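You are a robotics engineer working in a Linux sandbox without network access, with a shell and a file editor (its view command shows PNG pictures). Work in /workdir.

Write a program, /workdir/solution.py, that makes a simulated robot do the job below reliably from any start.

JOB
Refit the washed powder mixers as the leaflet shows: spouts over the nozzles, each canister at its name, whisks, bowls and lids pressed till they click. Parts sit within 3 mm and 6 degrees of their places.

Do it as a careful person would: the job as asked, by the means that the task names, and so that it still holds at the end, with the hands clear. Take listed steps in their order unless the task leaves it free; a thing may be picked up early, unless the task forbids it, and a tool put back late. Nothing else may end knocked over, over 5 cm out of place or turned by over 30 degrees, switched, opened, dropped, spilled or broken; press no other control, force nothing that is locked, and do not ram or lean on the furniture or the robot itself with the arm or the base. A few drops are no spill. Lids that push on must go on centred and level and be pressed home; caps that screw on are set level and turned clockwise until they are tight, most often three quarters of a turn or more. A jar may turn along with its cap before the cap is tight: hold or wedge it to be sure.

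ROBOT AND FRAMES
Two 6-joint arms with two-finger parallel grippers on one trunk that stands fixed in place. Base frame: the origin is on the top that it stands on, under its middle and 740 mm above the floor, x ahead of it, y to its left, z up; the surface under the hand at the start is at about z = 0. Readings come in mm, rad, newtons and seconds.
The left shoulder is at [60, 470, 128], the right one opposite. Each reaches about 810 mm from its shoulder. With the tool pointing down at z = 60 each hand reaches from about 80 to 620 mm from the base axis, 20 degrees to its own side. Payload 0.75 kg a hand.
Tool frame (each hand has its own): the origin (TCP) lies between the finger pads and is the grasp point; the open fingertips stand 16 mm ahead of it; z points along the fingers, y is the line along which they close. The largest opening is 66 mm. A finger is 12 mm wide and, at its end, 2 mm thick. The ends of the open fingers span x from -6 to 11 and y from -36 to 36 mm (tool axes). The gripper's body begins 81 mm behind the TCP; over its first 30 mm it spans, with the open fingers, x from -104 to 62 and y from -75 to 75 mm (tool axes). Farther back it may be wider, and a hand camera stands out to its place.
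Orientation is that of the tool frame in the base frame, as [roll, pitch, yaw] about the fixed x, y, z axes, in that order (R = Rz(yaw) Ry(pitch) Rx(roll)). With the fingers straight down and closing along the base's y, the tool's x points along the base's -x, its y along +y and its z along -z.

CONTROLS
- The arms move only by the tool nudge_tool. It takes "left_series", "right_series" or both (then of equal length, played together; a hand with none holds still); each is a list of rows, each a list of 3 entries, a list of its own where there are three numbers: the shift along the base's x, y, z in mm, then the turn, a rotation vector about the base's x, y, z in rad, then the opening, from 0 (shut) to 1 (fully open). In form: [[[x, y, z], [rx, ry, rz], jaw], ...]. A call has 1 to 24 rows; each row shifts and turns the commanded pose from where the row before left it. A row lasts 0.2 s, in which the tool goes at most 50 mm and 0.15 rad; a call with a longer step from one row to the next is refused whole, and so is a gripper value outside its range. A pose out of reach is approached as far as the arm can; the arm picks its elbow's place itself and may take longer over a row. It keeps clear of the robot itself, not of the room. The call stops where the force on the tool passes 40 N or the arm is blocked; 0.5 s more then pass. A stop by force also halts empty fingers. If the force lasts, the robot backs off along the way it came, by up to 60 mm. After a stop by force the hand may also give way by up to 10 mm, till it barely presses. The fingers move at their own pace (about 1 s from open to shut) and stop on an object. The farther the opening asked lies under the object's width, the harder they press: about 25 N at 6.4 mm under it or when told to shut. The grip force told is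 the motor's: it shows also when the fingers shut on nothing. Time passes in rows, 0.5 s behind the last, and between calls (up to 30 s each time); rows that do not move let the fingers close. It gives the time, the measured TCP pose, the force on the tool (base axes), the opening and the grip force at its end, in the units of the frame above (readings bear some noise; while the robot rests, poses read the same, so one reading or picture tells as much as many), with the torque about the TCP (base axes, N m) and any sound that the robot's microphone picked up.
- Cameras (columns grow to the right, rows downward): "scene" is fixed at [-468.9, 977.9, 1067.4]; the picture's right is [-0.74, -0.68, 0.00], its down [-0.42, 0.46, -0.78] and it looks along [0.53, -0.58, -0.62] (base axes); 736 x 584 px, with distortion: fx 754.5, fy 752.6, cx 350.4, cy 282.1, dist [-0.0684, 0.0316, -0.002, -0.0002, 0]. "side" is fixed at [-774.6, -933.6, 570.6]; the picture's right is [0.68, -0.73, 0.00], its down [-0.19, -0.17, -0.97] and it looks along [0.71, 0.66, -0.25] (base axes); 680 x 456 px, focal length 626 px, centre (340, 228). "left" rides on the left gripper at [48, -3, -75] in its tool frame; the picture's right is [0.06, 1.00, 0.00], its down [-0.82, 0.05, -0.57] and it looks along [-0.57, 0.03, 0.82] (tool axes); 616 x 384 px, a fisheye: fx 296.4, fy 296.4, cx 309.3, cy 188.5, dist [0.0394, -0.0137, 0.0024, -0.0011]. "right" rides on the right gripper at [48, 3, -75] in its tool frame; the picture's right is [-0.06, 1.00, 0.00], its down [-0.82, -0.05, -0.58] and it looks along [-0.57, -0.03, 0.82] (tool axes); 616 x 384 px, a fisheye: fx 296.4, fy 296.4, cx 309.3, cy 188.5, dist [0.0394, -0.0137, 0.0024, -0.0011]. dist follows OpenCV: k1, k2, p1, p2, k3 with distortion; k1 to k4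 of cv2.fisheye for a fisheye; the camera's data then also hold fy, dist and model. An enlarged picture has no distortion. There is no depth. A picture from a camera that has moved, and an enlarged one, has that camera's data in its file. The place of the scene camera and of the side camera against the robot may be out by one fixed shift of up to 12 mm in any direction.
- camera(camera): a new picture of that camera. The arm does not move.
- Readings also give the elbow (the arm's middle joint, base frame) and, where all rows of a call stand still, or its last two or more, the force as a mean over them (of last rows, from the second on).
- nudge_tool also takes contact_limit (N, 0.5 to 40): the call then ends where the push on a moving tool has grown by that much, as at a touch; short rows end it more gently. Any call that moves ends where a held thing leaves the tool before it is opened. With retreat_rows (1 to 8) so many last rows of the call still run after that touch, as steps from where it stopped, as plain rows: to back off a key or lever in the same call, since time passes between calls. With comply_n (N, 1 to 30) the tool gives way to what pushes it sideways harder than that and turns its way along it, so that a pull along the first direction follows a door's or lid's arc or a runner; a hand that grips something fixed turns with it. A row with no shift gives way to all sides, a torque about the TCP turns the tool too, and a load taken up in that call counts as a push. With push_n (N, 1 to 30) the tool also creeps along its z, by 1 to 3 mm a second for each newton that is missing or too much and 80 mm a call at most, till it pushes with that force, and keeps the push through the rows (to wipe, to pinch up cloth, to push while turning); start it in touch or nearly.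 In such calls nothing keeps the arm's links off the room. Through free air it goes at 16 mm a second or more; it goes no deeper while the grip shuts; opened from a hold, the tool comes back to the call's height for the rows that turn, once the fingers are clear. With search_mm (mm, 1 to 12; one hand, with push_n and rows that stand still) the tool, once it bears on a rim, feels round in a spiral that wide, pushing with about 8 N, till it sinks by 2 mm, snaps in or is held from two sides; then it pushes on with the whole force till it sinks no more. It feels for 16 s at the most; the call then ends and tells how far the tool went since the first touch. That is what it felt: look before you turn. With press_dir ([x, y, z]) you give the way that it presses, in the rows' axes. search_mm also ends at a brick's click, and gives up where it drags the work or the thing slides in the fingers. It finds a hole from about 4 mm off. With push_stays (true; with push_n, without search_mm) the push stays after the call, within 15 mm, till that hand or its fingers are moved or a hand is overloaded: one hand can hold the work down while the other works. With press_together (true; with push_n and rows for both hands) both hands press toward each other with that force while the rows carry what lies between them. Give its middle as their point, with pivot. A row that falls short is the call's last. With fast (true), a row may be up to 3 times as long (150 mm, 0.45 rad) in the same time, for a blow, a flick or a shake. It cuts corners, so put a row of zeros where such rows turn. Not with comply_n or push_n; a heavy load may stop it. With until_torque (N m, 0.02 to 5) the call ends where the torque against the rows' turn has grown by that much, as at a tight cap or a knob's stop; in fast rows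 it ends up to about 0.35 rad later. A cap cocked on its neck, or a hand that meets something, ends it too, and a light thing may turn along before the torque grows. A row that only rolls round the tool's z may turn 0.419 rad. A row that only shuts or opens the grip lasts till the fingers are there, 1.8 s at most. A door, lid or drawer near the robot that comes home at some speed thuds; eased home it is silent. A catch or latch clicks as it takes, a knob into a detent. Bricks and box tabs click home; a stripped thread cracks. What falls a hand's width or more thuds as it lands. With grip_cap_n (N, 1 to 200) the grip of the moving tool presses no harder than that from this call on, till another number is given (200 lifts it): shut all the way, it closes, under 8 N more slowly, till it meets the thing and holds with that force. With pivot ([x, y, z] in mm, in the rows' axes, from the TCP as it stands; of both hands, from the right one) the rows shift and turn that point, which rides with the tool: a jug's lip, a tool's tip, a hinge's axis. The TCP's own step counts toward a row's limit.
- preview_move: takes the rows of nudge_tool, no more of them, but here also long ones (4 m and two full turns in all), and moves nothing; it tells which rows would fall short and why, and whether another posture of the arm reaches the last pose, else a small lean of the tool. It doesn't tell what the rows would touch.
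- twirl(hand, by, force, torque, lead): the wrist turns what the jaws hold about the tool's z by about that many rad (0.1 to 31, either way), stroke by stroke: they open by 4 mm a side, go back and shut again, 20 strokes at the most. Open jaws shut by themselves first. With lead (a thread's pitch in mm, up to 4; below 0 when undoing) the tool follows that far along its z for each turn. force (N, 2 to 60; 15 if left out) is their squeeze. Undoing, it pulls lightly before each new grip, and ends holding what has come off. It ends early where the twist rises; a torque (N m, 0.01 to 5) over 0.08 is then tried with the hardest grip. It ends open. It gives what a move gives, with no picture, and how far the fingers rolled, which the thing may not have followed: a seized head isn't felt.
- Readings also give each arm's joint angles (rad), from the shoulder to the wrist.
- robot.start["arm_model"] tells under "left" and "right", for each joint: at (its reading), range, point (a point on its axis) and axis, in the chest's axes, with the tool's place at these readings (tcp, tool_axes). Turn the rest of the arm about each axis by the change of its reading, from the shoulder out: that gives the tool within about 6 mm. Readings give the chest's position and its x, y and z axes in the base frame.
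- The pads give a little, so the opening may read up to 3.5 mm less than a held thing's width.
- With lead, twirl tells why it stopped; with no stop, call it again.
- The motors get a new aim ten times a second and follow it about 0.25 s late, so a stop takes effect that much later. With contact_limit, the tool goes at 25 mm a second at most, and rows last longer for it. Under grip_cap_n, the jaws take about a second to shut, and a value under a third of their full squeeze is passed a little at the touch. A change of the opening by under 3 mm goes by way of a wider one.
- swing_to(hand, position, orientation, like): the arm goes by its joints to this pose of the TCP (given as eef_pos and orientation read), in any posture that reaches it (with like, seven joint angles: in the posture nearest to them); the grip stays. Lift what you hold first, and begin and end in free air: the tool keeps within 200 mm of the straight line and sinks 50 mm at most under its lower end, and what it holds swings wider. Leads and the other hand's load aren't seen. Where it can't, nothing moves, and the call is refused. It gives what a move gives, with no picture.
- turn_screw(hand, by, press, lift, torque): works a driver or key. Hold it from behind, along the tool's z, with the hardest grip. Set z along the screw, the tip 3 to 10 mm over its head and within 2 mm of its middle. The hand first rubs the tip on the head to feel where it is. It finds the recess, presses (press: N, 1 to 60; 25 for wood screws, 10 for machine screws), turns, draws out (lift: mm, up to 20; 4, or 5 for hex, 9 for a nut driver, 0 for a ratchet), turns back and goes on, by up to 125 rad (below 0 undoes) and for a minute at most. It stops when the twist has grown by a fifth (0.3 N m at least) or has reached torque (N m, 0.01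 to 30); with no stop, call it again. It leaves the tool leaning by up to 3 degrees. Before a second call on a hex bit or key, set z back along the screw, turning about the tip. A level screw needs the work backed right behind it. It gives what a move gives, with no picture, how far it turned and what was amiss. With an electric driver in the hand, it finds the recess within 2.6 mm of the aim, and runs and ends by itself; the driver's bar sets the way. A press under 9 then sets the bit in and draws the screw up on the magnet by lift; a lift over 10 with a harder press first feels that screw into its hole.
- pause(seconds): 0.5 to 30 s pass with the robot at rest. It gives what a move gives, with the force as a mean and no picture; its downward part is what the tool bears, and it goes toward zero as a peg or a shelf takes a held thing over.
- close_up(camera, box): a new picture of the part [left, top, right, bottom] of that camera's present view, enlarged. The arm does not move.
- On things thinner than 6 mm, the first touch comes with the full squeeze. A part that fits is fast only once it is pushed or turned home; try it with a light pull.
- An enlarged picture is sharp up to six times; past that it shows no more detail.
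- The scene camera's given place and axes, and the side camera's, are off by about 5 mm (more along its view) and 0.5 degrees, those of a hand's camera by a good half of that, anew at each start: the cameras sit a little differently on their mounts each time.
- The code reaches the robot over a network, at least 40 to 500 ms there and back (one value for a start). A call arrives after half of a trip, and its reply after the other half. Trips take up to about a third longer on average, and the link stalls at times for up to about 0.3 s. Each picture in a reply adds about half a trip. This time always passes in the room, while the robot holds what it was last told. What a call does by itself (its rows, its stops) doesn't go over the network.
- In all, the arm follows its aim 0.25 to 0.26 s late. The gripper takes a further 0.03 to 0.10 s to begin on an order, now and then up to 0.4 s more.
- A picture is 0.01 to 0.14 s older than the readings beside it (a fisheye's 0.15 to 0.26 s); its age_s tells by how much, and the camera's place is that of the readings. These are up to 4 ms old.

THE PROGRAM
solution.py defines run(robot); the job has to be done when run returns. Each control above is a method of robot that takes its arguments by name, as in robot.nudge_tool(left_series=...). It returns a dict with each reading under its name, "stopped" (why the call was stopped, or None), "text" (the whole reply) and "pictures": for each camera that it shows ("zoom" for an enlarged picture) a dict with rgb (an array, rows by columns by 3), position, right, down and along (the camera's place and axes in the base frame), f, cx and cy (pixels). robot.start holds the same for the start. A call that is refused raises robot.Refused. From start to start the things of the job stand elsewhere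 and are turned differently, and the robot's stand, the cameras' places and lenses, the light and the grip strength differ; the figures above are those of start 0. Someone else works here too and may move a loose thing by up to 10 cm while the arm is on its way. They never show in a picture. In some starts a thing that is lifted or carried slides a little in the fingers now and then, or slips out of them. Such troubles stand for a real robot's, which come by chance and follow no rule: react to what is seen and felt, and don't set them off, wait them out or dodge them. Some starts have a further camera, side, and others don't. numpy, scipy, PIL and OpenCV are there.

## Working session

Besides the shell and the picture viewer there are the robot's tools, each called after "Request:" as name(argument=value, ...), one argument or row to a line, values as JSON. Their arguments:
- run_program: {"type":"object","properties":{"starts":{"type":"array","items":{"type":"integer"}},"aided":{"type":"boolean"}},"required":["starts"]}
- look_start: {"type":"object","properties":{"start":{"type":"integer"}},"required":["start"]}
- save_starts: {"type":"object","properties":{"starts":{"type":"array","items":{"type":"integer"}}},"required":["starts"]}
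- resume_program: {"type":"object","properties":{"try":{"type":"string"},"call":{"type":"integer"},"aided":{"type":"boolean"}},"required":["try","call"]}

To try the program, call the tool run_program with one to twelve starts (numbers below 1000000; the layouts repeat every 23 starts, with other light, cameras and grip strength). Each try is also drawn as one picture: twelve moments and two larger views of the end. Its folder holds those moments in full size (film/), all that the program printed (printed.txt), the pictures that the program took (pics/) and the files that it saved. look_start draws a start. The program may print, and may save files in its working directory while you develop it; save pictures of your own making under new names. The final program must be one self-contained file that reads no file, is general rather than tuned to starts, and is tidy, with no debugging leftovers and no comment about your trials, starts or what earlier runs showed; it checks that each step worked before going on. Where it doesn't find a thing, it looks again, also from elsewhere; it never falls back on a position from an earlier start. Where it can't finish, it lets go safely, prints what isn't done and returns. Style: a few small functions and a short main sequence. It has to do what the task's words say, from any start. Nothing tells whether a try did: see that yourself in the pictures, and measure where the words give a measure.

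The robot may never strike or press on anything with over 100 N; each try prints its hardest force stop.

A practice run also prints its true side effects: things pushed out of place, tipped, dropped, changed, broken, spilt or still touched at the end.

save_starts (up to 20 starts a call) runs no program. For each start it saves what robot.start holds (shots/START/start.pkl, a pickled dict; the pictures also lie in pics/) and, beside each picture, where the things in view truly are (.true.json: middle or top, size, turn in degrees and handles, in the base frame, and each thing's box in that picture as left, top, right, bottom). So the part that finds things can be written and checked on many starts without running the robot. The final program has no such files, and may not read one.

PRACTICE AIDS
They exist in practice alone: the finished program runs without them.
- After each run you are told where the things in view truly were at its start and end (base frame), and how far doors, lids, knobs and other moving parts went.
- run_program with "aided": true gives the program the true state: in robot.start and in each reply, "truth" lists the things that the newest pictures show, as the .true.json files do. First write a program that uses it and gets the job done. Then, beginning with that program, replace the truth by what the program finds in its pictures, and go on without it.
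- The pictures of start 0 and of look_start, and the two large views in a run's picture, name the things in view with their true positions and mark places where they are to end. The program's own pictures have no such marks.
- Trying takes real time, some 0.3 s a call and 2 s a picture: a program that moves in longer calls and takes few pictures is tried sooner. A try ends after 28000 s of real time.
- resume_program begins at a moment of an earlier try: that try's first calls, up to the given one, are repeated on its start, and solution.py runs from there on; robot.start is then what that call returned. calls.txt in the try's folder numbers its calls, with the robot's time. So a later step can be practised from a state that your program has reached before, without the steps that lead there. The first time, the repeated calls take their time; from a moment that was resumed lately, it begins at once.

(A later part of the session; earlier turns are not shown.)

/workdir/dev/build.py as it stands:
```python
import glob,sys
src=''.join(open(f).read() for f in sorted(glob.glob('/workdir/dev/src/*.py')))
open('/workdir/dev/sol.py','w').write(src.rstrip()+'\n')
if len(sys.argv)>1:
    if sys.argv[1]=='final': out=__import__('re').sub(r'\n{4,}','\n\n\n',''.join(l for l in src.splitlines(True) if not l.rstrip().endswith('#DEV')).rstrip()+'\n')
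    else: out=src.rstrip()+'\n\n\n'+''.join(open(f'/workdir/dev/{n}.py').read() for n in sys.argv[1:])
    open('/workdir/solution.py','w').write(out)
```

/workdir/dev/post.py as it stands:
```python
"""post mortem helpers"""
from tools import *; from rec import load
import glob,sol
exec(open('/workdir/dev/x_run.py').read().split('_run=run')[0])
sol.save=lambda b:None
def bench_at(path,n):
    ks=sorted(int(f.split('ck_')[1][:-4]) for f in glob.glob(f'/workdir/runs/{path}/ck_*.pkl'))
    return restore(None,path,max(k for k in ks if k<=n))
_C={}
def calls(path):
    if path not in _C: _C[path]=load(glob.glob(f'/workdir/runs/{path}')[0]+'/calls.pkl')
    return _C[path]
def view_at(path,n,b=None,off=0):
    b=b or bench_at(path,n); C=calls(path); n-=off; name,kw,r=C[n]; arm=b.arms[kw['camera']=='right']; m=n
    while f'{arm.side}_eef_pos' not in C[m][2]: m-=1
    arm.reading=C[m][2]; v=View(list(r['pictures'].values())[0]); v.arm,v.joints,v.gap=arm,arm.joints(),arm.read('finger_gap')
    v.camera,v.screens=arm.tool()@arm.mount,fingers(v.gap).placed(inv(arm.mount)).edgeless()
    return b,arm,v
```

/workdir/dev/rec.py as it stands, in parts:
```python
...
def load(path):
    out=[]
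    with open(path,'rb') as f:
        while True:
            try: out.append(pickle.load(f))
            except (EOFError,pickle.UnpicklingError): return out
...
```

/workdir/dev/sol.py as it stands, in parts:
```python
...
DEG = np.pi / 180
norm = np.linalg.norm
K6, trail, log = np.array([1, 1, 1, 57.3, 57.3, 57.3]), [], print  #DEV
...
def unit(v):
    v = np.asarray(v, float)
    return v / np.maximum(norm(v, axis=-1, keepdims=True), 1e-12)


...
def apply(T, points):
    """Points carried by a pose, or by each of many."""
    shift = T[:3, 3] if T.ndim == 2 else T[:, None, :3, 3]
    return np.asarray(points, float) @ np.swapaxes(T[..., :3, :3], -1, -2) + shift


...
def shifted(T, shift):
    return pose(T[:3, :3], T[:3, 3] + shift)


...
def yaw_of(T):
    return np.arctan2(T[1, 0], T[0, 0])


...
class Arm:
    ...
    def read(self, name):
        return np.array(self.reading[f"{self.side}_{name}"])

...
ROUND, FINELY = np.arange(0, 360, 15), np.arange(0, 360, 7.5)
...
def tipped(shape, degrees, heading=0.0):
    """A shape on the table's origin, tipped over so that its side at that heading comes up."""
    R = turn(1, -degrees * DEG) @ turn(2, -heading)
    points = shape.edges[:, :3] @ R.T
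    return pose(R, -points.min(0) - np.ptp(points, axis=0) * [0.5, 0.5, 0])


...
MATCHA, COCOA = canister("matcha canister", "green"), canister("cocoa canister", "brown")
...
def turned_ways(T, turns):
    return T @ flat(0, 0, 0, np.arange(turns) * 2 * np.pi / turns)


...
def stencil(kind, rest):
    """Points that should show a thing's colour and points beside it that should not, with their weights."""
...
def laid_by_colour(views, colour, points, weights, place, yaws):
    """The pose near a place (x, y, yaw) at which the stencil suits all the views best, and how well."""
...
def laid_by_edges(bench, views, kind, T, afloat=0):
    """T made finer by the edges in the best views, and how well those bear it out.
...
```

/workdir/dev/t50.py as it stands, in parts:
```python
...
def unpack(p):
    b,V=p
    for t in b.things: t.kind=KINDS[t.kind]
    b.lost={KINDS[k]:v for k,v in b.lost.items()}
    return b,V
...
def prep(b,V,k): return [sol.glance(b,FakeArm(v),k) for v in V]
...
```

Request:
run_program(
  starts=[0,1,2,3,4,5],
)

```text
start 0: the program ran to its end; ended at 375 s after 108 calls; force stops 0; side effects: none; picture: runs/036_start0/film.png
truly, at the start (base frame, mm): bowl seal middle [393.0, 256.0, 5.0], turned -44.0 degrees; drink nozzle middle [77.0, -49.0, 17.0], turned -94.0 degrees; steam trap middle [176.0, 75.0, 10.0], turned 144.0 degrees; matcha canister middle [310.0, -399.0, 50.0], turned 59.0 degrees; bowl seal middle [230.0, 326.0, 5.0], turned -166.0 degrees; drink nozzle middle [246.0, -175.0, 25.0], turned -91.0 degrees; steam trap middle [56.0, 228.0, 10.0], turned 138.0 degrees; cocoa canister middle [352.0, 473.0, 50.0], turned 10.0 degrees; whisk wheel middle [246.0, 227.0, 13.0], turned 52.0 degrees; mixer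 bowl middle [351.0, -116.0, 31.0], turned 145.0 degrees; canister lid middle [523.0, -195.0, 14.0], turned 130.0 degrees; whisk wheel middle [523.0, 226.0, 13.0], turned 165.0 degrees; mixer bowl middle [366.0, -252.0, 31.0], turned -87.0 degrees; canister lid middle [465.0, 366.0, 14.0], turned -19.0 degrees; nozzle stand middle [246.0, -148.0, 11.0], turned -91.0 degrees
truly, at the end (base frame, mm): bowl seal middle [393.0, 256.0, 5.0], turned -44.0 degrees; drink nozzle middle [77.0, -49.0, 17.0], turned -94.0 degrees; steam trap middle [176.0, 75.0, 10.0], turned 144.0 degrees; matcha canister middle [114.0, -210.0, 28.0], turned -134.0 degrees; bowl seal middle [230.0, 326.0, 5.0], turned -166.0 degrees; drink nozzle middle [246.0, -175.0, 25.0], turned -91.0 degrees; steam trap middle [56.0, 228.0, 10.0], turned 138.0 degrees; cocoa canister middle [352.0, 473.0, 50.0], turned 10.0 degrees; whisk wheel middle [246.0, 227.0, 13.0], turned 52.0 degrees; mixer bowl middle [351.0, -116.0, 31.0], turned 145.0 degrees; canister lid middle [523.0, -195.0, 14.0], turned 130.0 degrees; whisk wheel middle [523.0, 226.0, 13.0], turned 165.0 degrees; mixer bowl middle [366.0, -252.0, 31.0], turned -87.0 degrees; canister lid middle [465.0, 366.0, 14.0], turned -19.0 degrees; mixer leaflet middle [659.0, 390.0, 133.0], turned -90.0 degrees; nozzle stand middle [246.0, -148.0, 11.0], turned -91.0 degrees

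start 1: the program ran to its end; ended at 352 s after 105 calls; force stops 0; side effects: none; picture: runs/036_start1/film.png
truly, at the start (base frame, mm): bowl seal middle [294.0, 315.0, 5.0], turned -62.0 degrees; drink nozzle middle [327.0, -162.0, 21.0], turned -81.0 degrees; steam trap middle [514.0, 278.0, 10.0], turned 89.0 degrees; matcha canister middle [330.0, -487.0, 50.0], turned -122.0 degrees; bowl seal middle [436.0, 223.0, 5.0], turned 85.0 degrees; drink nozzle middle [235.0, -189.0, 25.0], turned -167.0 degrees; steam trap middle [64.0, 172.0, 10.0], turned 67.0 degrees; cocoa canister middle [442.0, 425.0, 50.0], turned -176.0 degrees; whisk wheel middle [324.0, 120.0, 13.0], turned -131.0 degrees; mixer bowl middle [366.0, -243.0, 31.0], turned -78.0 degrees; canister lid middle [575.0, -120.0, 14.0], turned -42.0 degrees; whisk wheel middle [552.0, 8.0, 13.0], turned 84.0 degrees; mixer bowl middle [345.0, -357.0, 31.0], turned -88.0 degrees; canister lid middle [535.0, 109.0, 14.0], turned -173.0 degrees; nozzle stand middle [213.0, -182.0, 11.0], turned -79.0 degrees
truly, at the end (base frame, mm): bowl seal middle [294.0, 315.0, 5.0], turned -62.0 degrees; drink nozzle middle [327.0, -162.0, 21.0], turned -81.0 degrees; steam trap middle [514.0, 278.0, 10.0], turned 89.0 degrees; matcha canister middle [330.0, -487.0, 50.0], turned -122.0 degrees; bowl seal middle [436.0, 223.0, 5.0], turned 85.0 degrees; drink nozzle middle [235.0, -189.0, 25.0], turned -167.0 degrees; steam trap middle [64.0, 172.0, 10.0], turned 67.0 degrees; cocoa canister middle [198.0, 229.0, 28.0], turned 44.0 degrees; whisk wheel middle [324.0, 120.0, 13.0], turned -131.0 degrees; mixer bowl middle [366.0, -243.0, 31.0], turned -78.0 degrees; canister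 lid middle [575.0, -120.0, 14.0], turned -42.0 degrees; whisk wheel middle [552.0, 8.0, 13.0], turned 84.0 degrees; mixer bowl middle [345.0, -357.0, 31.0], turned -88.0 degrees; canister lid middle [535.0, 109.0, 14.0], turned -173.0 degrees; nozzle stand middle [213.0, -182.0, 11.0], turned -79.0 degrees

start 2: the program ran to its end; ended at 277 s after 85 calls; force stops 0; side effects: none; picture: runs/036_start2/film.png
truly, at the start (base frame, mm): bowl seal middle [119.0, 31.0, 5.0], turned 50.0 degrees; drink nozzle middle [202.0, -65.0, 17.0], turned -50.0 degrees; steam trap middle [583.0, 98.0, 10.0], turned -92.0 degrees; matcha canister middle [263.0, -412.0, 50.0], turned -56.0 degrees; bowl seal middle [227.0, 317.0, 5.0], turned -112.0 degrees; drink nozzle middle [149.0, -200.0, 25.0], turned -99.0 degrees; steam trap middle [222.0, 410.0, 10.0], turned -175.0 degrees; cocoa canister middle [376.0, 432.0, 50.0], turned 59.0 degrees; whisk wheel middle [121.0, -64.0, 13.0], turned -37.0 degrees; mixer bowl middle [382.0, -111.0, 31.0], turned -11.0 degrees; canister lid middle [540.0, -137.0, 14.0], turned -9.0 degrees; whisk wheel middle [59.0, 306.0, 13.0], turned -174.0 degrees; mixer bowl middle [274.0, -158.0, 31.0], turned -131.0 degrees; canister lid middle [370.0, 246.0, 14.0], turned -2.0 degrees; nozzle stand middle [153.0, -174.0, 11.0], turned -99.0 degrees
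truly, at the end (base frame, mm): bowl seal middle [119.0, 31.0, 5.0], turned 50.0 degrees; drink nozzle middle [202.0, -65.0, 17.0], turned -50.0 degrees; steam trap middle [583.0, 98.0, 10.0], turned -92.0 degrees; matcha canister middle [88.0, 149.0, 50.0], turned -30.0 degrees; bowl seal middle [227.0, 317.0, 5.0], turned -112.0 degrees; drink nozzle middle [149.0, -200.0, 25.0], turned -99.0 degrees; steam trap middle [222.0, 410.0, 10.0], turned -175.0 degrees; cocoa canister middle [376.0, 432.0, 50.0], turned 59.0 degrees; whisk wheel middle [121.0, -64.0, 13.0], turned -37.0 degrees; mixer bowl middle [382.0, -111.0, 31.0], turned -11.0 degrees; canister lid middle [540.0, -137.0, 14.0], turned -9.0 degrees; whisk wheel middle [59.0, 306.0, 13.0], turned -174.0 degrees; mixer bowl middle [274.0, -158.0, 31.0], turned -131.0 degrees; canister lid middle [370.0, 246.0, 14.0], turned -2.0 degrees; mixer leaflet middle [622.0, 420.0, 133.0], turned -91.0 degrees

start 3: the program ran to its end; ended at 347 s after 107 calls; force stops 0; side effects: none; picture: runs/036_start3/film.png
truly, at the start (base frame, mm): bowl seal middle [100.0, -110.0, 5.0], turned 89.0 degrees; drink nozzle middle [101.0, -108.0, 14.0], turned -14.0 degrees; steam trap middle [548.0, 5.0, 10.0], turned 177.0 degrees; matcha canister middle [326.0, -449.0, 50.0], turned 116.0 degrees; bowl seal middle [245.0, 328.0, 5.0], turned -108.0 degrees; drink nozzle middle [84.0, -221.0, 17.0], turned -133.0 degrees; steam trap middle [201.0, 130.0, 10.0], turned 133.0 degrees; cocoa canister middle [419.0, 393.0, 50.0], turned -117.0 degrees; whisk wheel middle [234.0, -64.0, 13.0], turned 120.0 degrees; mixer bowl middle [364.0, -189.0, 31.0], turned 105.0 degrees; canister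 lid middle [554.0, -229.0, 14.0], turned -11.0 degrees; whisk wheel middle [265.0, 420.0, 13.0], turned -54.0 degrees; mixer bowl middle [371.0, -320.0, 31.0], turned -76.0 degrees; canister lid middle [443.0, 225.0, 14.0], turned 159.0 degrees; nozzle stand middle [255.0, -215.0, 11.0], turned -90.0 degrees
truly, at the end (base frame, mm): bowl seal middle [100.0, -110.0, 5.0], turned 89.0 degrees; drink nozzle middle [101.0, -108.0, 14.0], turned -14.0 degrees; steam trap middle [548.0, 5.0, 10.0], turned 177.0 degrees; matcha canister middle [326.0, -449.0, 50.0], turned 116.0 degrees; bowl seal middle [245.0, 328.0, 5.0], turned -108.0 degrees; drink nozzle middle [84.0, -221.0, 17.0], turned -133.0 degrees; steam trap middle [201.0, 130.0, 10.0], turned 133.0 degrees; cocoa canister middle [116.0, 233.0, 28.0], turned 134.0 degrees; whisk wheel middle [234.0, -64.0, 13.0], turned 120.0 degrees; mixer bowl middle [364.0, -189.0, 31.0], turned 105.0 degrees; canister lid middle [554.0, -229.0, 14.0], turned -11.0 degrees; whisk wheel middle [265.0, 420.0, 13.0], turned -54.0 degrees; mixer bowl middle [371.0, -320.0, 31.0], turned -76.0 degrees; canister lid middle [443.0, 225.0, 14.0], turned 159.0 degrees; nozzle stand middle [255.0, -215.0, 11.0], turned -90.0 degrees; mixer leaflet middle [646.0, 287.0, 133.0], turned -90.0 degrees

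start 4: the program ran to its end; ended at 454 s after 117 calls; force stops 0; side effects: none; picture: runs/036_start4/film.png
truly, at the start (base frame, mm): bowl seal middle [229.0, 270.0, 5.0], turned 104.0 degrees; drink nozzle middle [243.0, -238.0, 17.0], turned 56.0 degrees; steam trap middle [20.0, 135.0, 10.0], turned 95.0 degrees; matcha canister middle [461.0, -354.0, 50.0], turned -142.0 degrees; bowl seal middle [359.0, 192.0, 5.0], turned -161.0 degrees; drink nozzle middle [117.0, -135.0, 25.0], turned 119.0 degrees; steam trap middle [347.0, 271.0, 10.0], turned -99.0 degrees; cocoa canister middle [215.0, 474.0, 50.0], turned 178.0 degrees; whisk wheel middle [155.0, 49.0, 13.0], turned 48.0 degrees; mixer bowl middle [297.0, -91.0, 31.0], turned -103.0 degrees; canister lid middle [557.0, -113.0, 14.0], turned -48.0 degrees; whisk wheel middle [401.0, 389.0, 13.0], turned 142.0 degrees; mixer bowl middle [359.0, -207.0, 31.0], turned -104.0 degrees; canister lid middle [463.0, 240.0, 14.0], turned 175.0 degrees; nozzle stand middle [101.0, -97.0, 11.0], turned -87.0 degrees
truly, at the end (base frame, mm): bowl seal middle [229.0, 270.0, 5.0], turned 104.0 degrees; drink nozzle middle [243.0, -238.0, 17.0], turned 56.0 degrees; steam trap middle [20.0, 135.0, 10.0], turned 95.0 degrees; matcha canister middle [118.0, 150.0, 50.0], turned -28.0 degrees; bowl seal middle [359.0, 192.0, 5.0], turned -161.0 degrees; drink nozzle middle [117.0, -135.0, 25.0], turned 119.0 degrees; steam trap middle [347.0, 271.0, 10.0], turned -99.0 degrees; cocoa canister middle [215.0, 474.0, 50.0], turned 178.0 degrees; whisk wheel middle [155.0, 49.0, 13.0], turned 48.0 degrees; mixer bowl middle [297.0, -91.0, 31.0], turned -103.0 degrees; canister lid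 middle [557.0, -113.0, 14.0], turned -48.0 degrees; whisk wheel middle [401.0, 389.0, 13.0], turned 142.0 degrees; mixer bowl middle [359.0, -207.0, 31.0], turned -104.0 degrees; canister lid middle [463.0, 240.0, 14.0], turned 175.0 degrees; mixer leaflet middle [626.0, 393.0, 133.0], turned -89.0 degrees

start 5: the program ran to its end; ended at 285 s after 80 calls; force stops 0; side effects: none; picture: runs/036_start5/film.png
truly, at the start (base frame, mm): bowl seal middle [318.0, 231.0, 5.0], turned 41.0 degrees; drink nozzle middle [198.0, -115.0, 17.0], turned -137.0 degrees; steam trap middle [408.0, 214.0, 10.0], turned -113.0 degrees; matcha canister middle [362.0, -488.0, 50.0], turned -164.0 degrees; bowl seal middle [495.0, 343.0, 5.0], turned -144.0 degrees; drink nozzle middle [66.0, -88.0, 17.0], turned -29.0 degrees; steam trap middle [579.0, -44.0, 10.0], turned 169.0 degrees; cocoa canister middle [448.0, 465.0, 50.0], turned 113.0 degrees; whisk wheel middle [192.0, 68.0, 13.0], turned 3.0 degrees; mixer bowl middle [369.0, -192.0, 31.0], turned -76.0 degrees; canister lid middle [583.0, -155.0, 14.0], turned -170.0 degrees; whisk wheel middle [186.0, 135.0, 13.0], turned 142.0 degrees; mixer bowl middle [357.0, -303.0, 31.0], turned -72.0 degrees; canister lid middle [510.0, 145.0, 14.0], turned -160.0 degrees; nozzle stand middle [255.0, -215.0, 11.0], turned -90.0 degrees
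truly, at the end (base frame, mm): bowl seal middle [318.0, 231.0, 5.0], turned 41.0 degrees; drink nozzle middle [198.0, -115.0, 17.0], turned -137.0 degrees; steam trap middle [408.0, 214.0, 10.0], turned -113.0 degrees; matcha canister middle [362.0, -488.0, 50.0], turned -164.0 degrees; bowl seal middle [495.0, 343.0, 5.0], turned -144.0 degrees; drink nozzle middle [66.0, -88.0, 17.0], turned -29.0 degrees; steam trap middle [579.0, -44.0, 10.0], turned 169.0 degrees; cocoa canister middle [98.0, 240.0, 50.0], turned 74.0 degrees; whisk wheel middle [192.0, 68.0, 13.0], turned 3.0 degrees; mixer bowl middle [369.0, -192.0, 31.0], turned -76.0 degrees; canister lid middle [583.0, -155.0, 14.0], turned -170.0 degrees; whisk wheel middle [186.0, 135.0, 13.0], turned 142.0 degrees; mixer bowl middle [357.0, -303.0, 31.0], turned -72.0 degrees; canister lid middle [510.0, 145.0, 14.0], turned -160.0 degrees; nozzle stand middle [255.0, -215.0, 11.0], turned -90.0 degrees; mixer leaflet middle [686.0, 328.0, 133.0], turned -91.0 degrees
```

```bash
cd /workdir; for s in 0 1 2 3 4 5; do echo "== $s"; sed -n '/TOPPLE/,$p' runs/036_start$s/log.txt | cut -c1-170 | head -22; done
```

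```text
== 0
TOPPLE matcha canister h 2 cost 0.4 [137.9 -157.2 32.0] [-0.7 -0.7 0.0]
  way 19 gap 11 room 0.27
  settle 2.9,-35.1/1.0 0.6,-1.3/0.5
   open [1.3 -0.3 2.2 0.2 -0.6 -0.2] F [0.7 0.0 1.7] gap 20.3
  blots matcha canister [124.0 -168.0 0.0] 0.135
  spout votes [-8.9 -35.5]
  EXAMINED matcha canister 67 sup 0.34 gap -44.6 height -45 [45.1 -120.2 61.2] pitch 100 [(100, 0.34), (97, 0.27), (177, 0.3), (105, 0.21), (11, 0.26), (97, 0.15)]
  blots matcha canister [128.0 -176.0 0.0] 0.238
  spout votes [-3.2 -46.3]
  EXAMINED matcha canister 107 sup 0.36 gap 12.3 height 12 [134.4 -183.0 122.7] pitch 168 [(157, 0.26), (177, 0.35), (168, 0.36), (171, 0.23), (113, 0.17), (163, 0.1)]
Trouble a matcha canister cannot be found
END real 498 cpu 134 calls 108
== 1
TOPPLE cocoa canister h 2 cost 0.2 [182.4 176.9 30.5] [0.7 0.7 0.0]
  way 5 gap 12 room 0.28
  settle 4.6,-35.4/2.7 1.6,-0.3/0.2
   open [-1.5 -0.9 1.3 -0.2 0.2 -0.0] F [2.3 -1.0 0.2] gap 21.0
  blots cocoa canister [196.0 180.0 0.0] 0.115
  spout votes [-70.9 -92.2]
  EXAMINED cocoa canister 64 sup 0.40 gap -7.8 height -8 [232.9 222.8 81.7] pitch 129 [(60, 0.29), (128, 0.4), (170, 0.14), (167, 0.23), (168, 0.17), (172, 0.33)]
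  blots cocoa canister [172.0 208.0 0.0] 0.148
  spout votes [0.0 -37.4]
  EXAMINED cocoa canister 104 sup 0.42 gap -49.6 height -50 [192.7 264.0 35.0] pitch 57 [(57, 0.09), (157, 0.15), (157, 0.21), (58, 0.16), (82, 0.12), (152, 0.35)]
Trouble a cocoa canister cannot be found
END real 470 cpu 127 calls 105
== 2
TOPPLE matcha canister h 2 cost 0.3 [294.8 -280.0 30.0] [-0.0 -1.0 0.0]
  way 15 gap 13 room 0.33
  settle 5.5,-32.6/1.5 2.2,-1.3/0.6
   open [2.0 0.4 2.4 0.5 -0.2 -0.2] F [0.5 -0.2 1.4] gap 21.1
  blots matcha canister [296.0 -292.0 0.0] 0.147
  spout votes [93.2 -74.6]
  EXAMINED matcha canister 65 sup 0.55 gap -3.6 height -4 [298.8 -278.0 25.3] pitch 90 [(90, 0.55), (153, 0.19), (168, 0.31), (84, 0.07), (162, 0.29), (89, 0.4)]
TAKE matcha canister right call 65 cost -25.4 lean 40 width 2.7 direct False
  see matcha canister 68 sup 0.63 984 [-2.3 -0.7 2.2 0.2 -0.0 0.4]
  settle 26.4,-24.3/2.2 1.5,0.5/0.2
  see matcha canister 70 sup 0.68 798 [-0.1 -0.1 0.3 0.1 -0.3 -0.2]
  settle 16.1,-15.5/0.5 0.4,0.1/0.2
  gap 2.2 25.2 [-0.9 -0.6 0.0 -0.2 0.1 0.1]
  held 74 sup 0.66 590 [-0.7 0.2 -0.8 0.1 -0.4 0.4] 2 gap 2.2
  stopover pitch 0 cost 0.4
  turn cost 0.1
  way 13 gap 14 room 0.23
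  held 78 sup 0.66 540 [-0.3 -1.1 -1.4 -0.4 0.5 -0.6] 2 gap 2.2
  settle 13.7,-17.6/2.9 1.0,1.8/0.7
   set down [-0.7 2.6 0.1 0.5 -0.1 -0.2] F [2.7 7.4 4.6] gap 2.2
   open [-0.0 -0.0 0.1 0.5 -0.1 -0.3] F [0.1 3.8 -0.2] gap 21.1
UPRIGHT
== 3
TOPPLE cocoa canister h 10 cost 6.0 [102.4 283.1 38.3] [0.7 -0.7 0.0]
  way 13 gap 11 room 0.06
  settle 9.3,-41.9/1.8 0.2,-1.1/0.5
   open [0.3 0.0 1.2 -0.0 0.2 -0.4] F [-0.1 -1.7 2.9] gap 21.2
  blots cocoa canister [116.0 288.0 0.0] 0.094
  spout votes [3.1 -15.4]
  EXAMINED cocoa canister 66 sup 0.46 gap -62.9 height -63 [195.9 338.2 34.0] pitch 69 [(159, 0.12), (69, 0.46), (85, 0.15), (76, 0.37), (79, 0.22), (46, 0.25)]
  blots cocoa canister [76.0 252.0 0.0] 0.068
  spout votes [8.3 -46.1]
  EXAMINED cocoa canister 106 sup 0.39 gap -11.5 height -11 [102.4 281.5 19.7] pitch 83 [(116, 0.08), (65, 0.34), (170, 0.27), (87, 0.18), (62, 0.29), (162, 0.33)]
Trouble a cocoa canister cannot be found
END real 498 cpu 134 calls 107
== 4
TOPPLE matcha canister h 2 cost 1.2 [334.9 -280.0 30.3] [-0.0 -1.0 0.0]
  way 5 gap 11 room 0.33
  settle 1.4,-39.2/2.5 2.6,-1.2/0.5
   open [2.7 -1.6 2.8 -0.0 -0.3 -0.8] F [1.0 -0.3 2.1] gap 21.2
  blots matcha canister [332.0 -292.0 0.0] 0.132
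  spout votes [18.4 -111.7]
  EXAMINED matcha canister 65 sup 0.49 gap -5.0 height -5 [336.7 -277.8 35.3] pitch 95 [(83, 0.21), (97, 0.49), (7, 0.34), (96, 0.41), (139, 0.29), (88, 0.29)]
TAKE matcha canister right call 65 cost -20.7 lean 60 width 2.7 direct False
  see matcha canister 67 sup 0.44 711 [0.3 -2.7 -3.6 -4.7 1.3 -0.7]
Trouble the matcha canister is not where it was
  blots matcha canister [332.0 -292.0 0.0] 0.129
  spout votes [0.0 -27.5]
  EXAMINED matcha canister 81 sup 0.50 gap -50.5 height -51 [361.4 -236.4 55.4] pitch 92 [(83, 0.25), (64, 0.27), (88, 0.48), (6, 0.34), (124, 0.38), (175, 0.31)]
  blots matcha canister [332.0 -292.0 0.0] 0.130
  spout votes [21.9 -114.6]
  EXAMINED matcha canister 94 sup 0.55 gap -3.1 height -3 [334.1 -278.9 30.1] pitch 92 [(88, 0.47), (7, 0.34), (135, 0.4), (123, 0.35), (41, 0.32), (98, 0.38)]
TAKE matcha canister right call 94 cost -20.7 lean 60 width 2.7 direct False
  see matcha canister 96 sup 0.51 691 [-0.3 0.1 -3.7 -1.7 4.4 0.4]
  settle 18.1,-39.3/4.5 3.1,2.0/0.4 1.9,1.7/0.5
  see matcha canister 99 sup 0.55 756 [1.6 -1.1 2.5 0.0 -2.5 -0.5]
  settle 6.6,-14.6/2.3 1.1,-2.3/0.4 1.1,0.9/0.2
  gap 2.0 32.8 [1.1 0.1 1.6 0.1 0.2 -0.4]
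== 5
TOPPLE cocoa canister h 2 cost 1.4 [137.6 176.9 30.5] [-0.7 0.7 0.0]
  way 17 gap 14 room 0.31
  settle 7.2,-42.1/2.4 1.9,-0.5/0.4
   open [-0.9 -1.3 1.6 -0.0 -0.1 -0.3] F [0.4 -0.4 2.3] gap 21.2
  blots cocoa canister [136.0 196.0 0.0] 0.090
  spout votes [35.9 -101.2]
  EXAMINED cocoa canister 63 sup 0.60 gap -3.3 height -3 [137.0 176.8 26.7] pitch 91 [(91, 0.6), (91, 0.6), (169, 0.16), (154, 0.12), (64, 0.36), (91, 0.13)]
TAKE cocoa canister left call 63 cost -25.4 lean 40 width 2.7 direct False
  see cocoa canister 65 sup 0.62 902 [1.1 -0.2 2.2 0.5 0.7 0.0]
  settle 31.1,-24.3/1.5 1.6,-0.3/0.3
  see cocoa canister 67 sup 0.68 732 [-0.9 -0.4 0.8 -0.3 0.2 -0.2]
  settle 16.3,-15.9/0.4 1.2,0.7/0.2
  gap 2.0 33.1 [0.1 1.2 1.3 0.2 0.1 -0.0]
  held 71 sup 0.56 602 [-3.0 -0.1 0.5 -0.4 0.3 0.5] 6 gap 2.0
  stopover pitch 0 cost 0.9
  turn cost 0.0
  way 5 gap 14 room 0.38
  held 74 sup 0.58 538 [0.4 0.5 -2.7 0.2 -0.0 -0.1] 6 gap 2.0
  settle 6.6,-27.1/1.5 0.8,-1.3/0.4
   set down [0.2 -1.7 0.4 -0.2 0.1 0.3] F [-0.7 -0.3 3.5] gap 2.0
   open [1.0 0.1 0.8 -0.1 -0.2 0.1] F [-0.1 -2.0 1.1] gap 21.2
UPRIGHT
```

```bash
cd /workdir
cat dev/t51.py | cut -c1-240; cat dev/rec.py | cut -c1-200; sed -n '/^def any_way/,/^def off/p' dev/src/l_find.py | cut -c1-260 | grep DEV; sed -n '/^def examine/,/^def hiding/p' dev/src/l_survey.py | cut -c1-260 | grep DEV; grep -l "EXAMINED .*canister" runs/0*/log.txt | tr '\n' ' '
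```

```text
"""local blots on recorded views"""
from t50 import *
sol.log=lambda *a:None
for f in sorted(glob.glob('/workdir/dev/cache/look_*.pk')):
    r=pickle.load(open(f,'rb')); k=KINDS[r['k']]
    if not r['bl'] or r['n']>470 or not r['bl'][0].lost.get(r['k']) is not None: continue
    b,V=unpack(r['bl'])
    last=b.lost[k]; last=last[0] if isinstance(last,list) else last
    V=prep(b,V,k); out=[]; sol.log=lambda *a:out.extend(a[2:])
    sol.blots(b,V,k,2,1/(1+(norm(TABLE[...,:2]-last[:2],axis=2)/200)**2))
    print(r['run'][:3],r['run'][9:],r['n'],k.name[:5],'T' if r['good'] else 'F',r['pos'][:2].round(),'|',*out,'| was',r['line'][8+len(k.name):])
import pickle,time,copy,zlib
class Recorder:
    """dev only: logs every call"""
    def __init__(s,robot):
        s._r=robot; s.start=robot.start; s.Refused=robot.Refused; s.f=open('calls.pkl','wb'); s.n=0; pickle.dump(('start',{},robot.start),s.f); s.t0=time.time()
    def __getattr__(s,name):
        def call(**kw):
            r=getattr(s._r,name)(**kw); s.n+=1; s.last=r
            pickle.dump((name,kw,r),s.f); s.f.flush(); return r
        return call
def load(path):
    out=[]
    with open(path,'rb') as f:
        while True:
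            try: out.append(pickle.load(f))
            except (EOFError,pickle.UnpicklingError): return out
class End(BaseException): pass
class Replay:
    Refused=ValueError
    def __init__(s,path,strict=True):
        s.calls=load(path if path.endswith('.pkl') else path+'/calls.pkl'); s.start=s.calls[0][2]; s.n=0; s.strict=strict
    def __getattr__(s,name):
        def call(**kw):
            s.n+=1
            while s.n<len(s.calls) and s.calls[s.n][0]!=name:
                if s.strict: raise End(f'diverged at {s.n}: {name} vs {s.calls[s.n][0]}')
                s.n+=1
            if s.n>=len(s.calls): raise End('end of log')
            s.last=s.calls[s.n][2]; return s.last
        return call
    trail.extend(found)  #DEV
runs/027_start103/log.txt runs/027_start97/log.txt runs/028_start105/log.txt runs/028_start111/log.txt runs/029_start119/log.txt runs/030_start133/log.txt runs/036_start0/log.txt runs/036_start1/log.txt runs/036_start2/log.txt runs/036_start3/log.txt runs/036_start4/log.txt runs/036_start5/log.txt 
```

```bash
cd /workdir; cat dev/t49.py | cut -c1-260; sed -n 1,16p dev/t50.py | cut -c1-260; ls dev/cache/look_* | wc -l; grep "EXAMINED .*canister" runs/02*/log.txt runs/030*/log.txt | cut -c6-130; for f in runs/03[0-3]*/printed.txt; do grep -l "canister" $f; done
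```

```text
"""collect recorded searches: local blot views and examine views"""
from post import *; import post,re,gc,os
out=[]
for d in sorted(glob.glob('/workdir/runs/02[6-9]_start*')):
    L=open(d+'/log.txt').read().split('\n'); run=os.path.basename(d)
    if not any('EXAMINED' in l for l in L): continue
    C=calls(run); P=[n for n,c in enumerate(C) if c[0] in('camera','close_up')]
    for i,l in enumerate(L):
        m=re.match(r'  EXAMINED (.*) (\d+) sup (\S+) gap (\S+) height (\S+) \[(.*?)\] pitch (\d+)',l)
        if not m: continue
        n=int(m[2]); k=[k.name for k in KINDS].index(m[1]); j=P.index(n)
        nxt=next((x for x in L[i+1:] if x.startswith('  see '+m[1]) or 'EXAMINED' in x),'')
        good=bool(re.search(r'see .* sup 0.[5-9]',nxt))
        first=[x for x in L[:i] if x.startswith(('  blots','  EXAM','TAKE','Trying','  CHECK','   open'))][-2:]
        local=first[1].startswith('  blots') and not first[0].startswith(('  blots','  EXAM'))
        def pack(ns):
            b=bench_at(run,ns[0]); V=[]
            for a in b.arms: a.fix=np.eye(4)
            for q in ns:
                v=view_at(run,q,b)[2]; v.arm=None; V.append(v)
            for t in b.things: t.kind=KINDS.index(t.kind)
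            b.lost={KINDS.index(k):v for k,v in b.lost.items()}
            for a in b.arms: a.load=None
            return b,V
        rec=dict(run=run,n=n,k=k,sup=float(m[3]),pos=np.array(m[6].split(),float),pitch=int(m[7]),good=good,ex=pack(P[j-2:j+1]),bl=pack(P[j-5:j-2]) if local else None,line=first[1])
        pickle.dump(rec,open(f'/workdir/dev/cache/look_{run}_{n}.pk','wb')); print(run,n,m[1],m[3],rec['pos'].round(),m[7],good,local)
    post._C.clear(); gc.collect()
"""examine on recorded views: metrics of true and false finds"""
from post import *; import sol,os
def unpack(p):
    b,V=p
    for t in b.things: t.kind=KINDS[t.kind]
    b.lost={KINDS[k]:v for k,v in b.lost.items()}
    return b,V
class FakeArm:
    def __init__(s,v): s.v=v
    def look(s,p): return s.v
def prep(b,V,k): return [sol.glance(b,FakeArm(v),k) for v in V]
if __name__=='__main__':
  for f in sorted(glob.glob('/workdir/dev/cache/look_*.pk'))[int(sys.argv[1])::2]:
    r=pickle.load(open(f,'rb')); k=KINDS[r['k']]
    if r['sup']<0.42 or r['n']>620: continue
    b,V=unpack(r['ex']); V=prep(b,V,k)
68
027_start103/log.txt:  EXAMINED cocoa canister 62 sup 0.56 gap -5.6 [86.7 182.2 23.2] pitch 90 [(131, 0.49), (80, 0.12), (175
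027_start97/log.txt:  EXAMINED matcha canister 64 sup 0.48 gap -3.8 [165.0 309.6 25.4] pitch 90 [(90, 0.41), (114, 0.15), (16
028_start105/log.txt:  EXAMINED matcha canister 348 sup 0.69 gap -0.8 height -1 [147.6 52.9 -0.5] pitch 0 [(0, 0.69), (0, 0.6
028_start111/log.txt:  EXAMINED cocoa canister 418 sup 0.59 gap -51.3 height -100 [371.9 -6.4 156.3] pitch 152 [(86, 0.0), (1
028_start111/log.txt:  EXAMINED cocoa canister 467 sup 0.49 gap -52.0 height -101 [371.0 -6.2 154.7] pitch 152 [(87, 0.0), (1
028_start111/log.txt:  EXAMINED cocoa canister 514 sup 0.48 gap -49.9 height -100 [372.2 -2.4 156.2] pitch 153 [(117, 0.0), (
028_start111/log.txt:  EXAMINED cocoa canister 564 sup 0.51 gap -58.4 height -63 [323.1 -30.0 124.3] pitch 100 [(86, 0.0), (9
028_start111/log.txt:  EXAMINED cocoa canister 612 sup 0.58 gap -49.1 height -98 [374.4 -2.7 157.7] pitch 152 [(86, 0.0), (96
028_start111/log.txt:  EXAMINED cocoa canister 662 sup 0.48 gap -50.5 height -101 [371.7 -2.3 155.4] pitch 153 [(113, 0.0), (
028_start111/log.txt:  EXAMINED cocoa canister 712 sup 0.59 gap -50.0 height -99 [373.7 -2.4 156.7] pitch 152 [(86, 0.0), (11
028_start111/log.txt:  EXAMINED cocoa canister 763 sup 0.45 gap -13.4 height 1 [337.2 -25.9 158.9] pitch 176 [(130, 0.23), (7
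028_start111/log.txt:  EXAMINED cocoa canister 814 sup 0.44 gap -10.0 height -10 [335.0 -29.6 147.4] pitch 177 [(118, 0.31), 
028_start111/log.txt:  EXAMINED cocoa canister 865 sup 0.43 gap -23.3 height -58 [339.1 -64.7 101.7] pitch 88 [(112, 0.0), (1
029_start119/log.txt:  EXAMINED cocoa canister 374 sup 0.66 gap -3.0 height -3 [229.7 352.8 -2.7] pitch 0 [(138, 0.23), (5, 0
030_start133/log.txt:  EXAMINED cocoa canister 429 sup 0.45 gap -8.3 height -8 [317.8 405.9 -2.8] pitch 6 [(107, 0.4), (146, 
030_start133/log.txt:  EXAMINED cocoa canister 449 sup 0.63 gap -1.6 height -2 [317.1 405.5 -1.5] pitch 0 [(0, 0.63), (0, 0.5
runs/031_start147/printed.txt
runs/032_start157/printed.txt
runs/033_start500003/printed.txt
```

```bash
cd /workdir; export OMP_NUM_THREADS=1 OPENBLAS_NUM_THREADS=1; python3 dev/build.py; sed "s#02\[6-9\]_start\*#03[06]_start*#; s#if not m: continue#if not m or 'canister' not in m[1]: continue#" dev/t49.py > dev/t49c.py; python3 dev/t49c.py 2>&1 | tail -15; ls dev/cache | grep -E "look_(027_start(97|103)|028_start(105|111)|029_start119)" | tr '\n' ' '; grep TOPPLE runs/027_start97/log.txt runs/027_start103/log.txt
```

```text
030_start133 429 cocoa canister 0.45 [318. 406.  -3.] 6 False True
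030_start133 449 cocoa canister 0.63 [317. 406.  -2.] 0 True True
036_start0 67 matcha canister 0.34 [  45. -120.   61.] 100 False True
036_start0 107 matcha canister 0.36 [ 134. -183.  123.] 168 False False
036_start1 64 cocoa canister 0.40 [233. 223.  82.] 129 False True
036_start1 104 cocoa canister 0.42 [193. 264.  35.] 57 False False
036_start2 65 matcha canister 0.55 [ 299. -278.   25.] 90 True True
036_start3 66 cocoa canister 0.46 [196. 338.  34.] 69 False True
036_start3 106 cocoa canister 0.39 [102. 282.  20.] 83 False False
036_start4 65 matcha canister 0.49 [ 337. -278.   35.] 95 False True
036_start4 81 matcha canister 0.50 [ 361. -236.   55.] 92 False True
036_start4 94 matcha canister 0.55 [ 334. -279.   30.] 92 True False
036_start5 63 cocoa canister 0.60 [137. 177.  27.] 91 True True
look_027_start103_62.pk look_027_start97_64.pk look_028_start105_348.pk look_028_start111_418.pk look_028_start111_467.pk look_028_start111_514.pk look_028_start111_56.pk look_028_start111_564.pk look_028_start111_612.pk look_028_start111_63.pk look_028_start111_662.pk look_028_start111_712.pk look_028_start111_763.pk look_028_start111_814.pk look_028_start111_865.pk look_029_start119_374.pk runs/027_start97/log.txt:TOPPLE matcha canister h 2 cost 0.2 [163.0 311.8 31.2] [0.3 -1.0 0.0]
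runs/027_start103/log.txt:TOPPLE cocoa canister h 2 cost 0.7 [89.2 183.4 31.2] [0.9 0.5 0.0]
```

```bash
cd /workdir; export OMP_NUM_THREADS=1 OPENBLAS_NUM_THREADS=1; cat > dev/t55.py <<'E'
"""lying canisters: colour-led starts on recorded views"""
from t50 import *
import re,time
sol.log=lambda *a:None
TRUE={'036_start0':((138,-157),(-.7,-.7,0)),'036_start1':((182,177),(.7,.7,0)),'036_start2':((295,-280),(0,-1,0)),'036_start3':((102,283),(.7,-.7,0)),'036_start4':((335,-280),(0,-1,0)),'036_start5':((138,177),(-.7,.7,0)),
 '027_start97':((163,312),(.3,-1,0)),'027_start103':((89,183),(.9,.5,0)),'028_start105':((148,53),(0,0,1)),'029_start119':((230,353),(0,0,1)),'030_start133':((317,406),(0,0,1))}
def cases():
    for f in sorted(glob.glob('/workdir/dev/cache/look_*.pk')):
        r=pickle.load(open(f,'rb')); k=KINDS[r['k']]
        if k not in(MATCHA,COCOA) or r['n']>520: continue
        b,V=unpack(r['ex']); V=prep(b,V,k)
        m=re.search(r'blots.*?\[(.*?)\]',r['line'])
        L=open(glob.glob('/workdir/runs/'+r['run'])[0]+'/log.txt').read().split('EXAMINED %s %d '%(k.name,r['n']))[0]
        P=[np.array(x.split(),float) for x in re.findall(r'\[(.*?)\]',[l for l in L.split('\n') if l.startswith('  blots')][-1])]
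        aim=np.mean([v.camera[:3,3]+v.camera[:3,2]*270 for v in V],0)
        yield r,k,b,V,min(P,key=lambda p:norm(p[:2]-aim[:2]))
def err(r,T):
    if r['run'] not in TRUE: return (999,99)
    p,z=TRUE[r['run']]; return round(norm(T[:2,3]-p)),round(np.degrees(np.arccos(np.clip(T[:3,2]@unit(z),-1,1))))
def coloured_ways(views,kind,place):
    for pitch,heading in ((0,0),(90,0),(90,90),(180,0)):
        rest=tipped(kind.body,pitch,heading*DEG)
        rest=shifted(rest,place[2]*Z-apply(rest,kind.specks).mean(0)*[1,1,0]); spot=place*[1,1,0]
        for _ in range(2):
            T,s=laid_by_colour(views,kind.colour,*stencil(kind,rest),spot,ROUND*DEG); spot=np.r_[T[:2,3],yaw_of(T)]
        for U in turned_ways(T,1 if pitch%180==0 else 2): yield U@rest,s
if __name__=='__main__':
  for i,(r,k,b,V,place) in enumerate(cases()):
    if i%2!=int(sys.argv[1]): continue
    out=[]
    for T,s in coloured_ways(V,k,place):
        U,sup=laid_by_edges(b,V,k,T); U,sup=laid_by_edges(b,V,k,U,3)
        out.append((round(sup,2),round(s,2),err(r,T),err(r,U)))
    print(r['run'],r['n'],'old %.2f'%r['sup'],*sorted(out,reverse=True)[:2],'| nearest',min(out,key=lambda o:sum(o[2])),flush=True)
E
(python3 dev/t55.py 0 > /tmp/o0 2>&1 & python3 dev/t55.py 1 > /tmp/o1 2>&1; wait); sort /tmp/o0 /tmp/o1 | sed 's/np.float64//g; s/, /,/g'
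```

```text
                             ~~~~~~~~~^^^^^^^^^
                             ~~~~~~~~~^^^^^^^^^
                  ~~~^^^^^^^^^^^^^^^^^^^^^^^^^^^^^^^^^^^^
                  ~~~^^^^^^^^^^^^^^^^^^^^^^^^^^^^^^^^^^^^
    for i,(r,k,b,V,place) in enumerate(cases()):
    for i,(r,k,b,V,place) in enumerate(cases()):
    yield r,k,b,V,min(P,key=lambda p:norm(p[:2]-aim[:2]))
    yield r,k,b,V,min(P,key=lambda p:norm(p[:2]-aim[:2]))
  File "/workdir/dev/t55.py",line 16,in cases
  File "/workdir/dev/t55.py",line 16,in cases
  File "/workdir/dev/t55.py",line 28,in <module>
  File "/workdir/dev/t55.py",line 28,in <module>
027_start103 62 old 0.56 ((0.58),(0.43),(2,3),(2,2)) ((0.35),(0.43),(32,177),(33,178)) | nearest ((0.58),(0.43),(2,3),(2,2))
027_start97 64 old 0.48 ((0.47),(0.71),(4,3),(3,2)) ((0.37),(0.71),(33,177),(38,178)) | nearest ((0.47),(0.71),(4,3),(3,2))
028_start105 348 old 0.69 ((0.69),(0.72),(4,0),(0,0)) ((0.32),(0.34),(25,90),(29,89)) | nearest ((0.69),(0.72),(4,0),(0,0))
Traceback (most recent call last):
Traceback (most recent call last):
ValueError: min() iterable argument is empty
ValueError: min() iterable argument is empty
```

```bash
cd /workdir; export OMP_NUM_THREADS=1 OPENBLAS_NUM_THREADS=1; sed -i "s#yield r,k,b,V,min(P,key=lambda p:norm(p\[:2\]-aim\[:2\]))#if P: yield r,k,b,V,min(P,key=lambda p:norm(p[:2]-aim[:2]))#" dev/t55.py; (python3 dev/t55.py 0 > /tmp/o0 2>&1 & python3 dev/t55.py 1 > /tmp/o1 2>&1; wait); sort /tmp/o0 /tmp/o1 | sed 's/np.float64(\([^)]*\))/\1/g; s/, /,/g'
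```

```text
027_start103 62 old 0.56 (0.58,0.43,(2,3),(2,2)) (0.35,0.43,(32,177),(33,178)) | nearest (0.58,0.43,(2,3),(2,2))
027_start97 64 old 0.48 (0.47,0.71,(4,3),(3,2)) (0.37,0.71,(33,177),(38,178)) | nearest (0.47,0.71,(4,3),(3,2))
028_start105 348 old 0.69 (0.69,0.72,(4,0),(0,0)) (0.32,0.34,(25,90),(29,89)) | nearest (0.69,0.72,(4,0),(0,0))
029_start119 374 old 0.66 (0.25,0.18,(29,90),(26,89)) (0.22,0.13,(29,180),(35,178)) | nearest (0.19,0.26,(8,0),(4,1))
030_start133 429 old 0.45 (0.28,0.21,(5,90),(7,92)) (0.23,0.21,(35,90),(35,91)) | nearest (0.17,0.12,(31,0),(34,1))
030_start133 449 old 0.63 (0.21,0.19,(37,90),(43,91)) (0.18,0.19,(6,90),(1,94)) | nearest (0.17,0.14,(32,0),(33,0))
036_start0 107 old 0.36 (0.58,0.65,(5,2),(3,1)) (0.4,0.65,(27,178),(36,179)) | nearest (0.58,0.65,(5,2),(3,1))
036_start0 67 old 0.34 (0.59,0.67,(1,1),(3,1)) (0.41,0.67,(31,179),(37,179)) | nearest (0.59,0.67,(1,1),(3,1))
036_start1 104 old 0.42 (0.23,0.29,(28,17),(14,12)) (0.16,0.4,(29,12),(34,11)) | nearest (0.16,0.4,(29,12),(34,11))
036_start1 64 old 0.40 (0.53,0.41,(2,1),(1,1)) (0.39,0.41,(32,179),(35,179)) | nearest (0.53,0.41,(2,1),(1,1))
036_start2 65 old 0.55 (0.55,0.63,(4,2),(4,1)) (0.42,0.63,(32,178),(34,179)) | nearest (0.25,0.32,(4,2),(7,2))
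036_start3 106 old 0.39 (0.32,0.33,(24,3),(27,1)) (0.23,0.47,(34,10),(33,5)) | nearest (0.32,0.33,(24,3),(27,1))
036_start3 66 old 0.46 (0.61,0.69,(8,1),(4,1)) (0.39,0.69,(23,179),(32,179)) | nearest (0.61,0.69,(8,1),(4,1))
036_start4 65 old 0.49 (0.56,0.75,(4,2),(1,2)) (0.44,0.75,(28,178),(35,178)) | nearest (0.56,0.75,(4,2),(1,2))
036_start4 81 old 0.50 (0.55,0.75,(4,2),(1,2)) (0.45,0.75,(28,178),(35,178)) | nearest (0.55,0.75,(4,2),(1,2))
036_start4 94 old 0.55 (0.55,0.75,(4,2),(1,2)) (0.46,0.75,(28,178),(35,178)) | nearest (0.55,0.75,(4,2),(1,2))
036_start5 63 old 0.60 (0.6,0.47,(3,1),(1,1)) (0.36,0.47,(34,179),(37,179)) | nearest (0.6,0.47,(3,1),(1,1))
```

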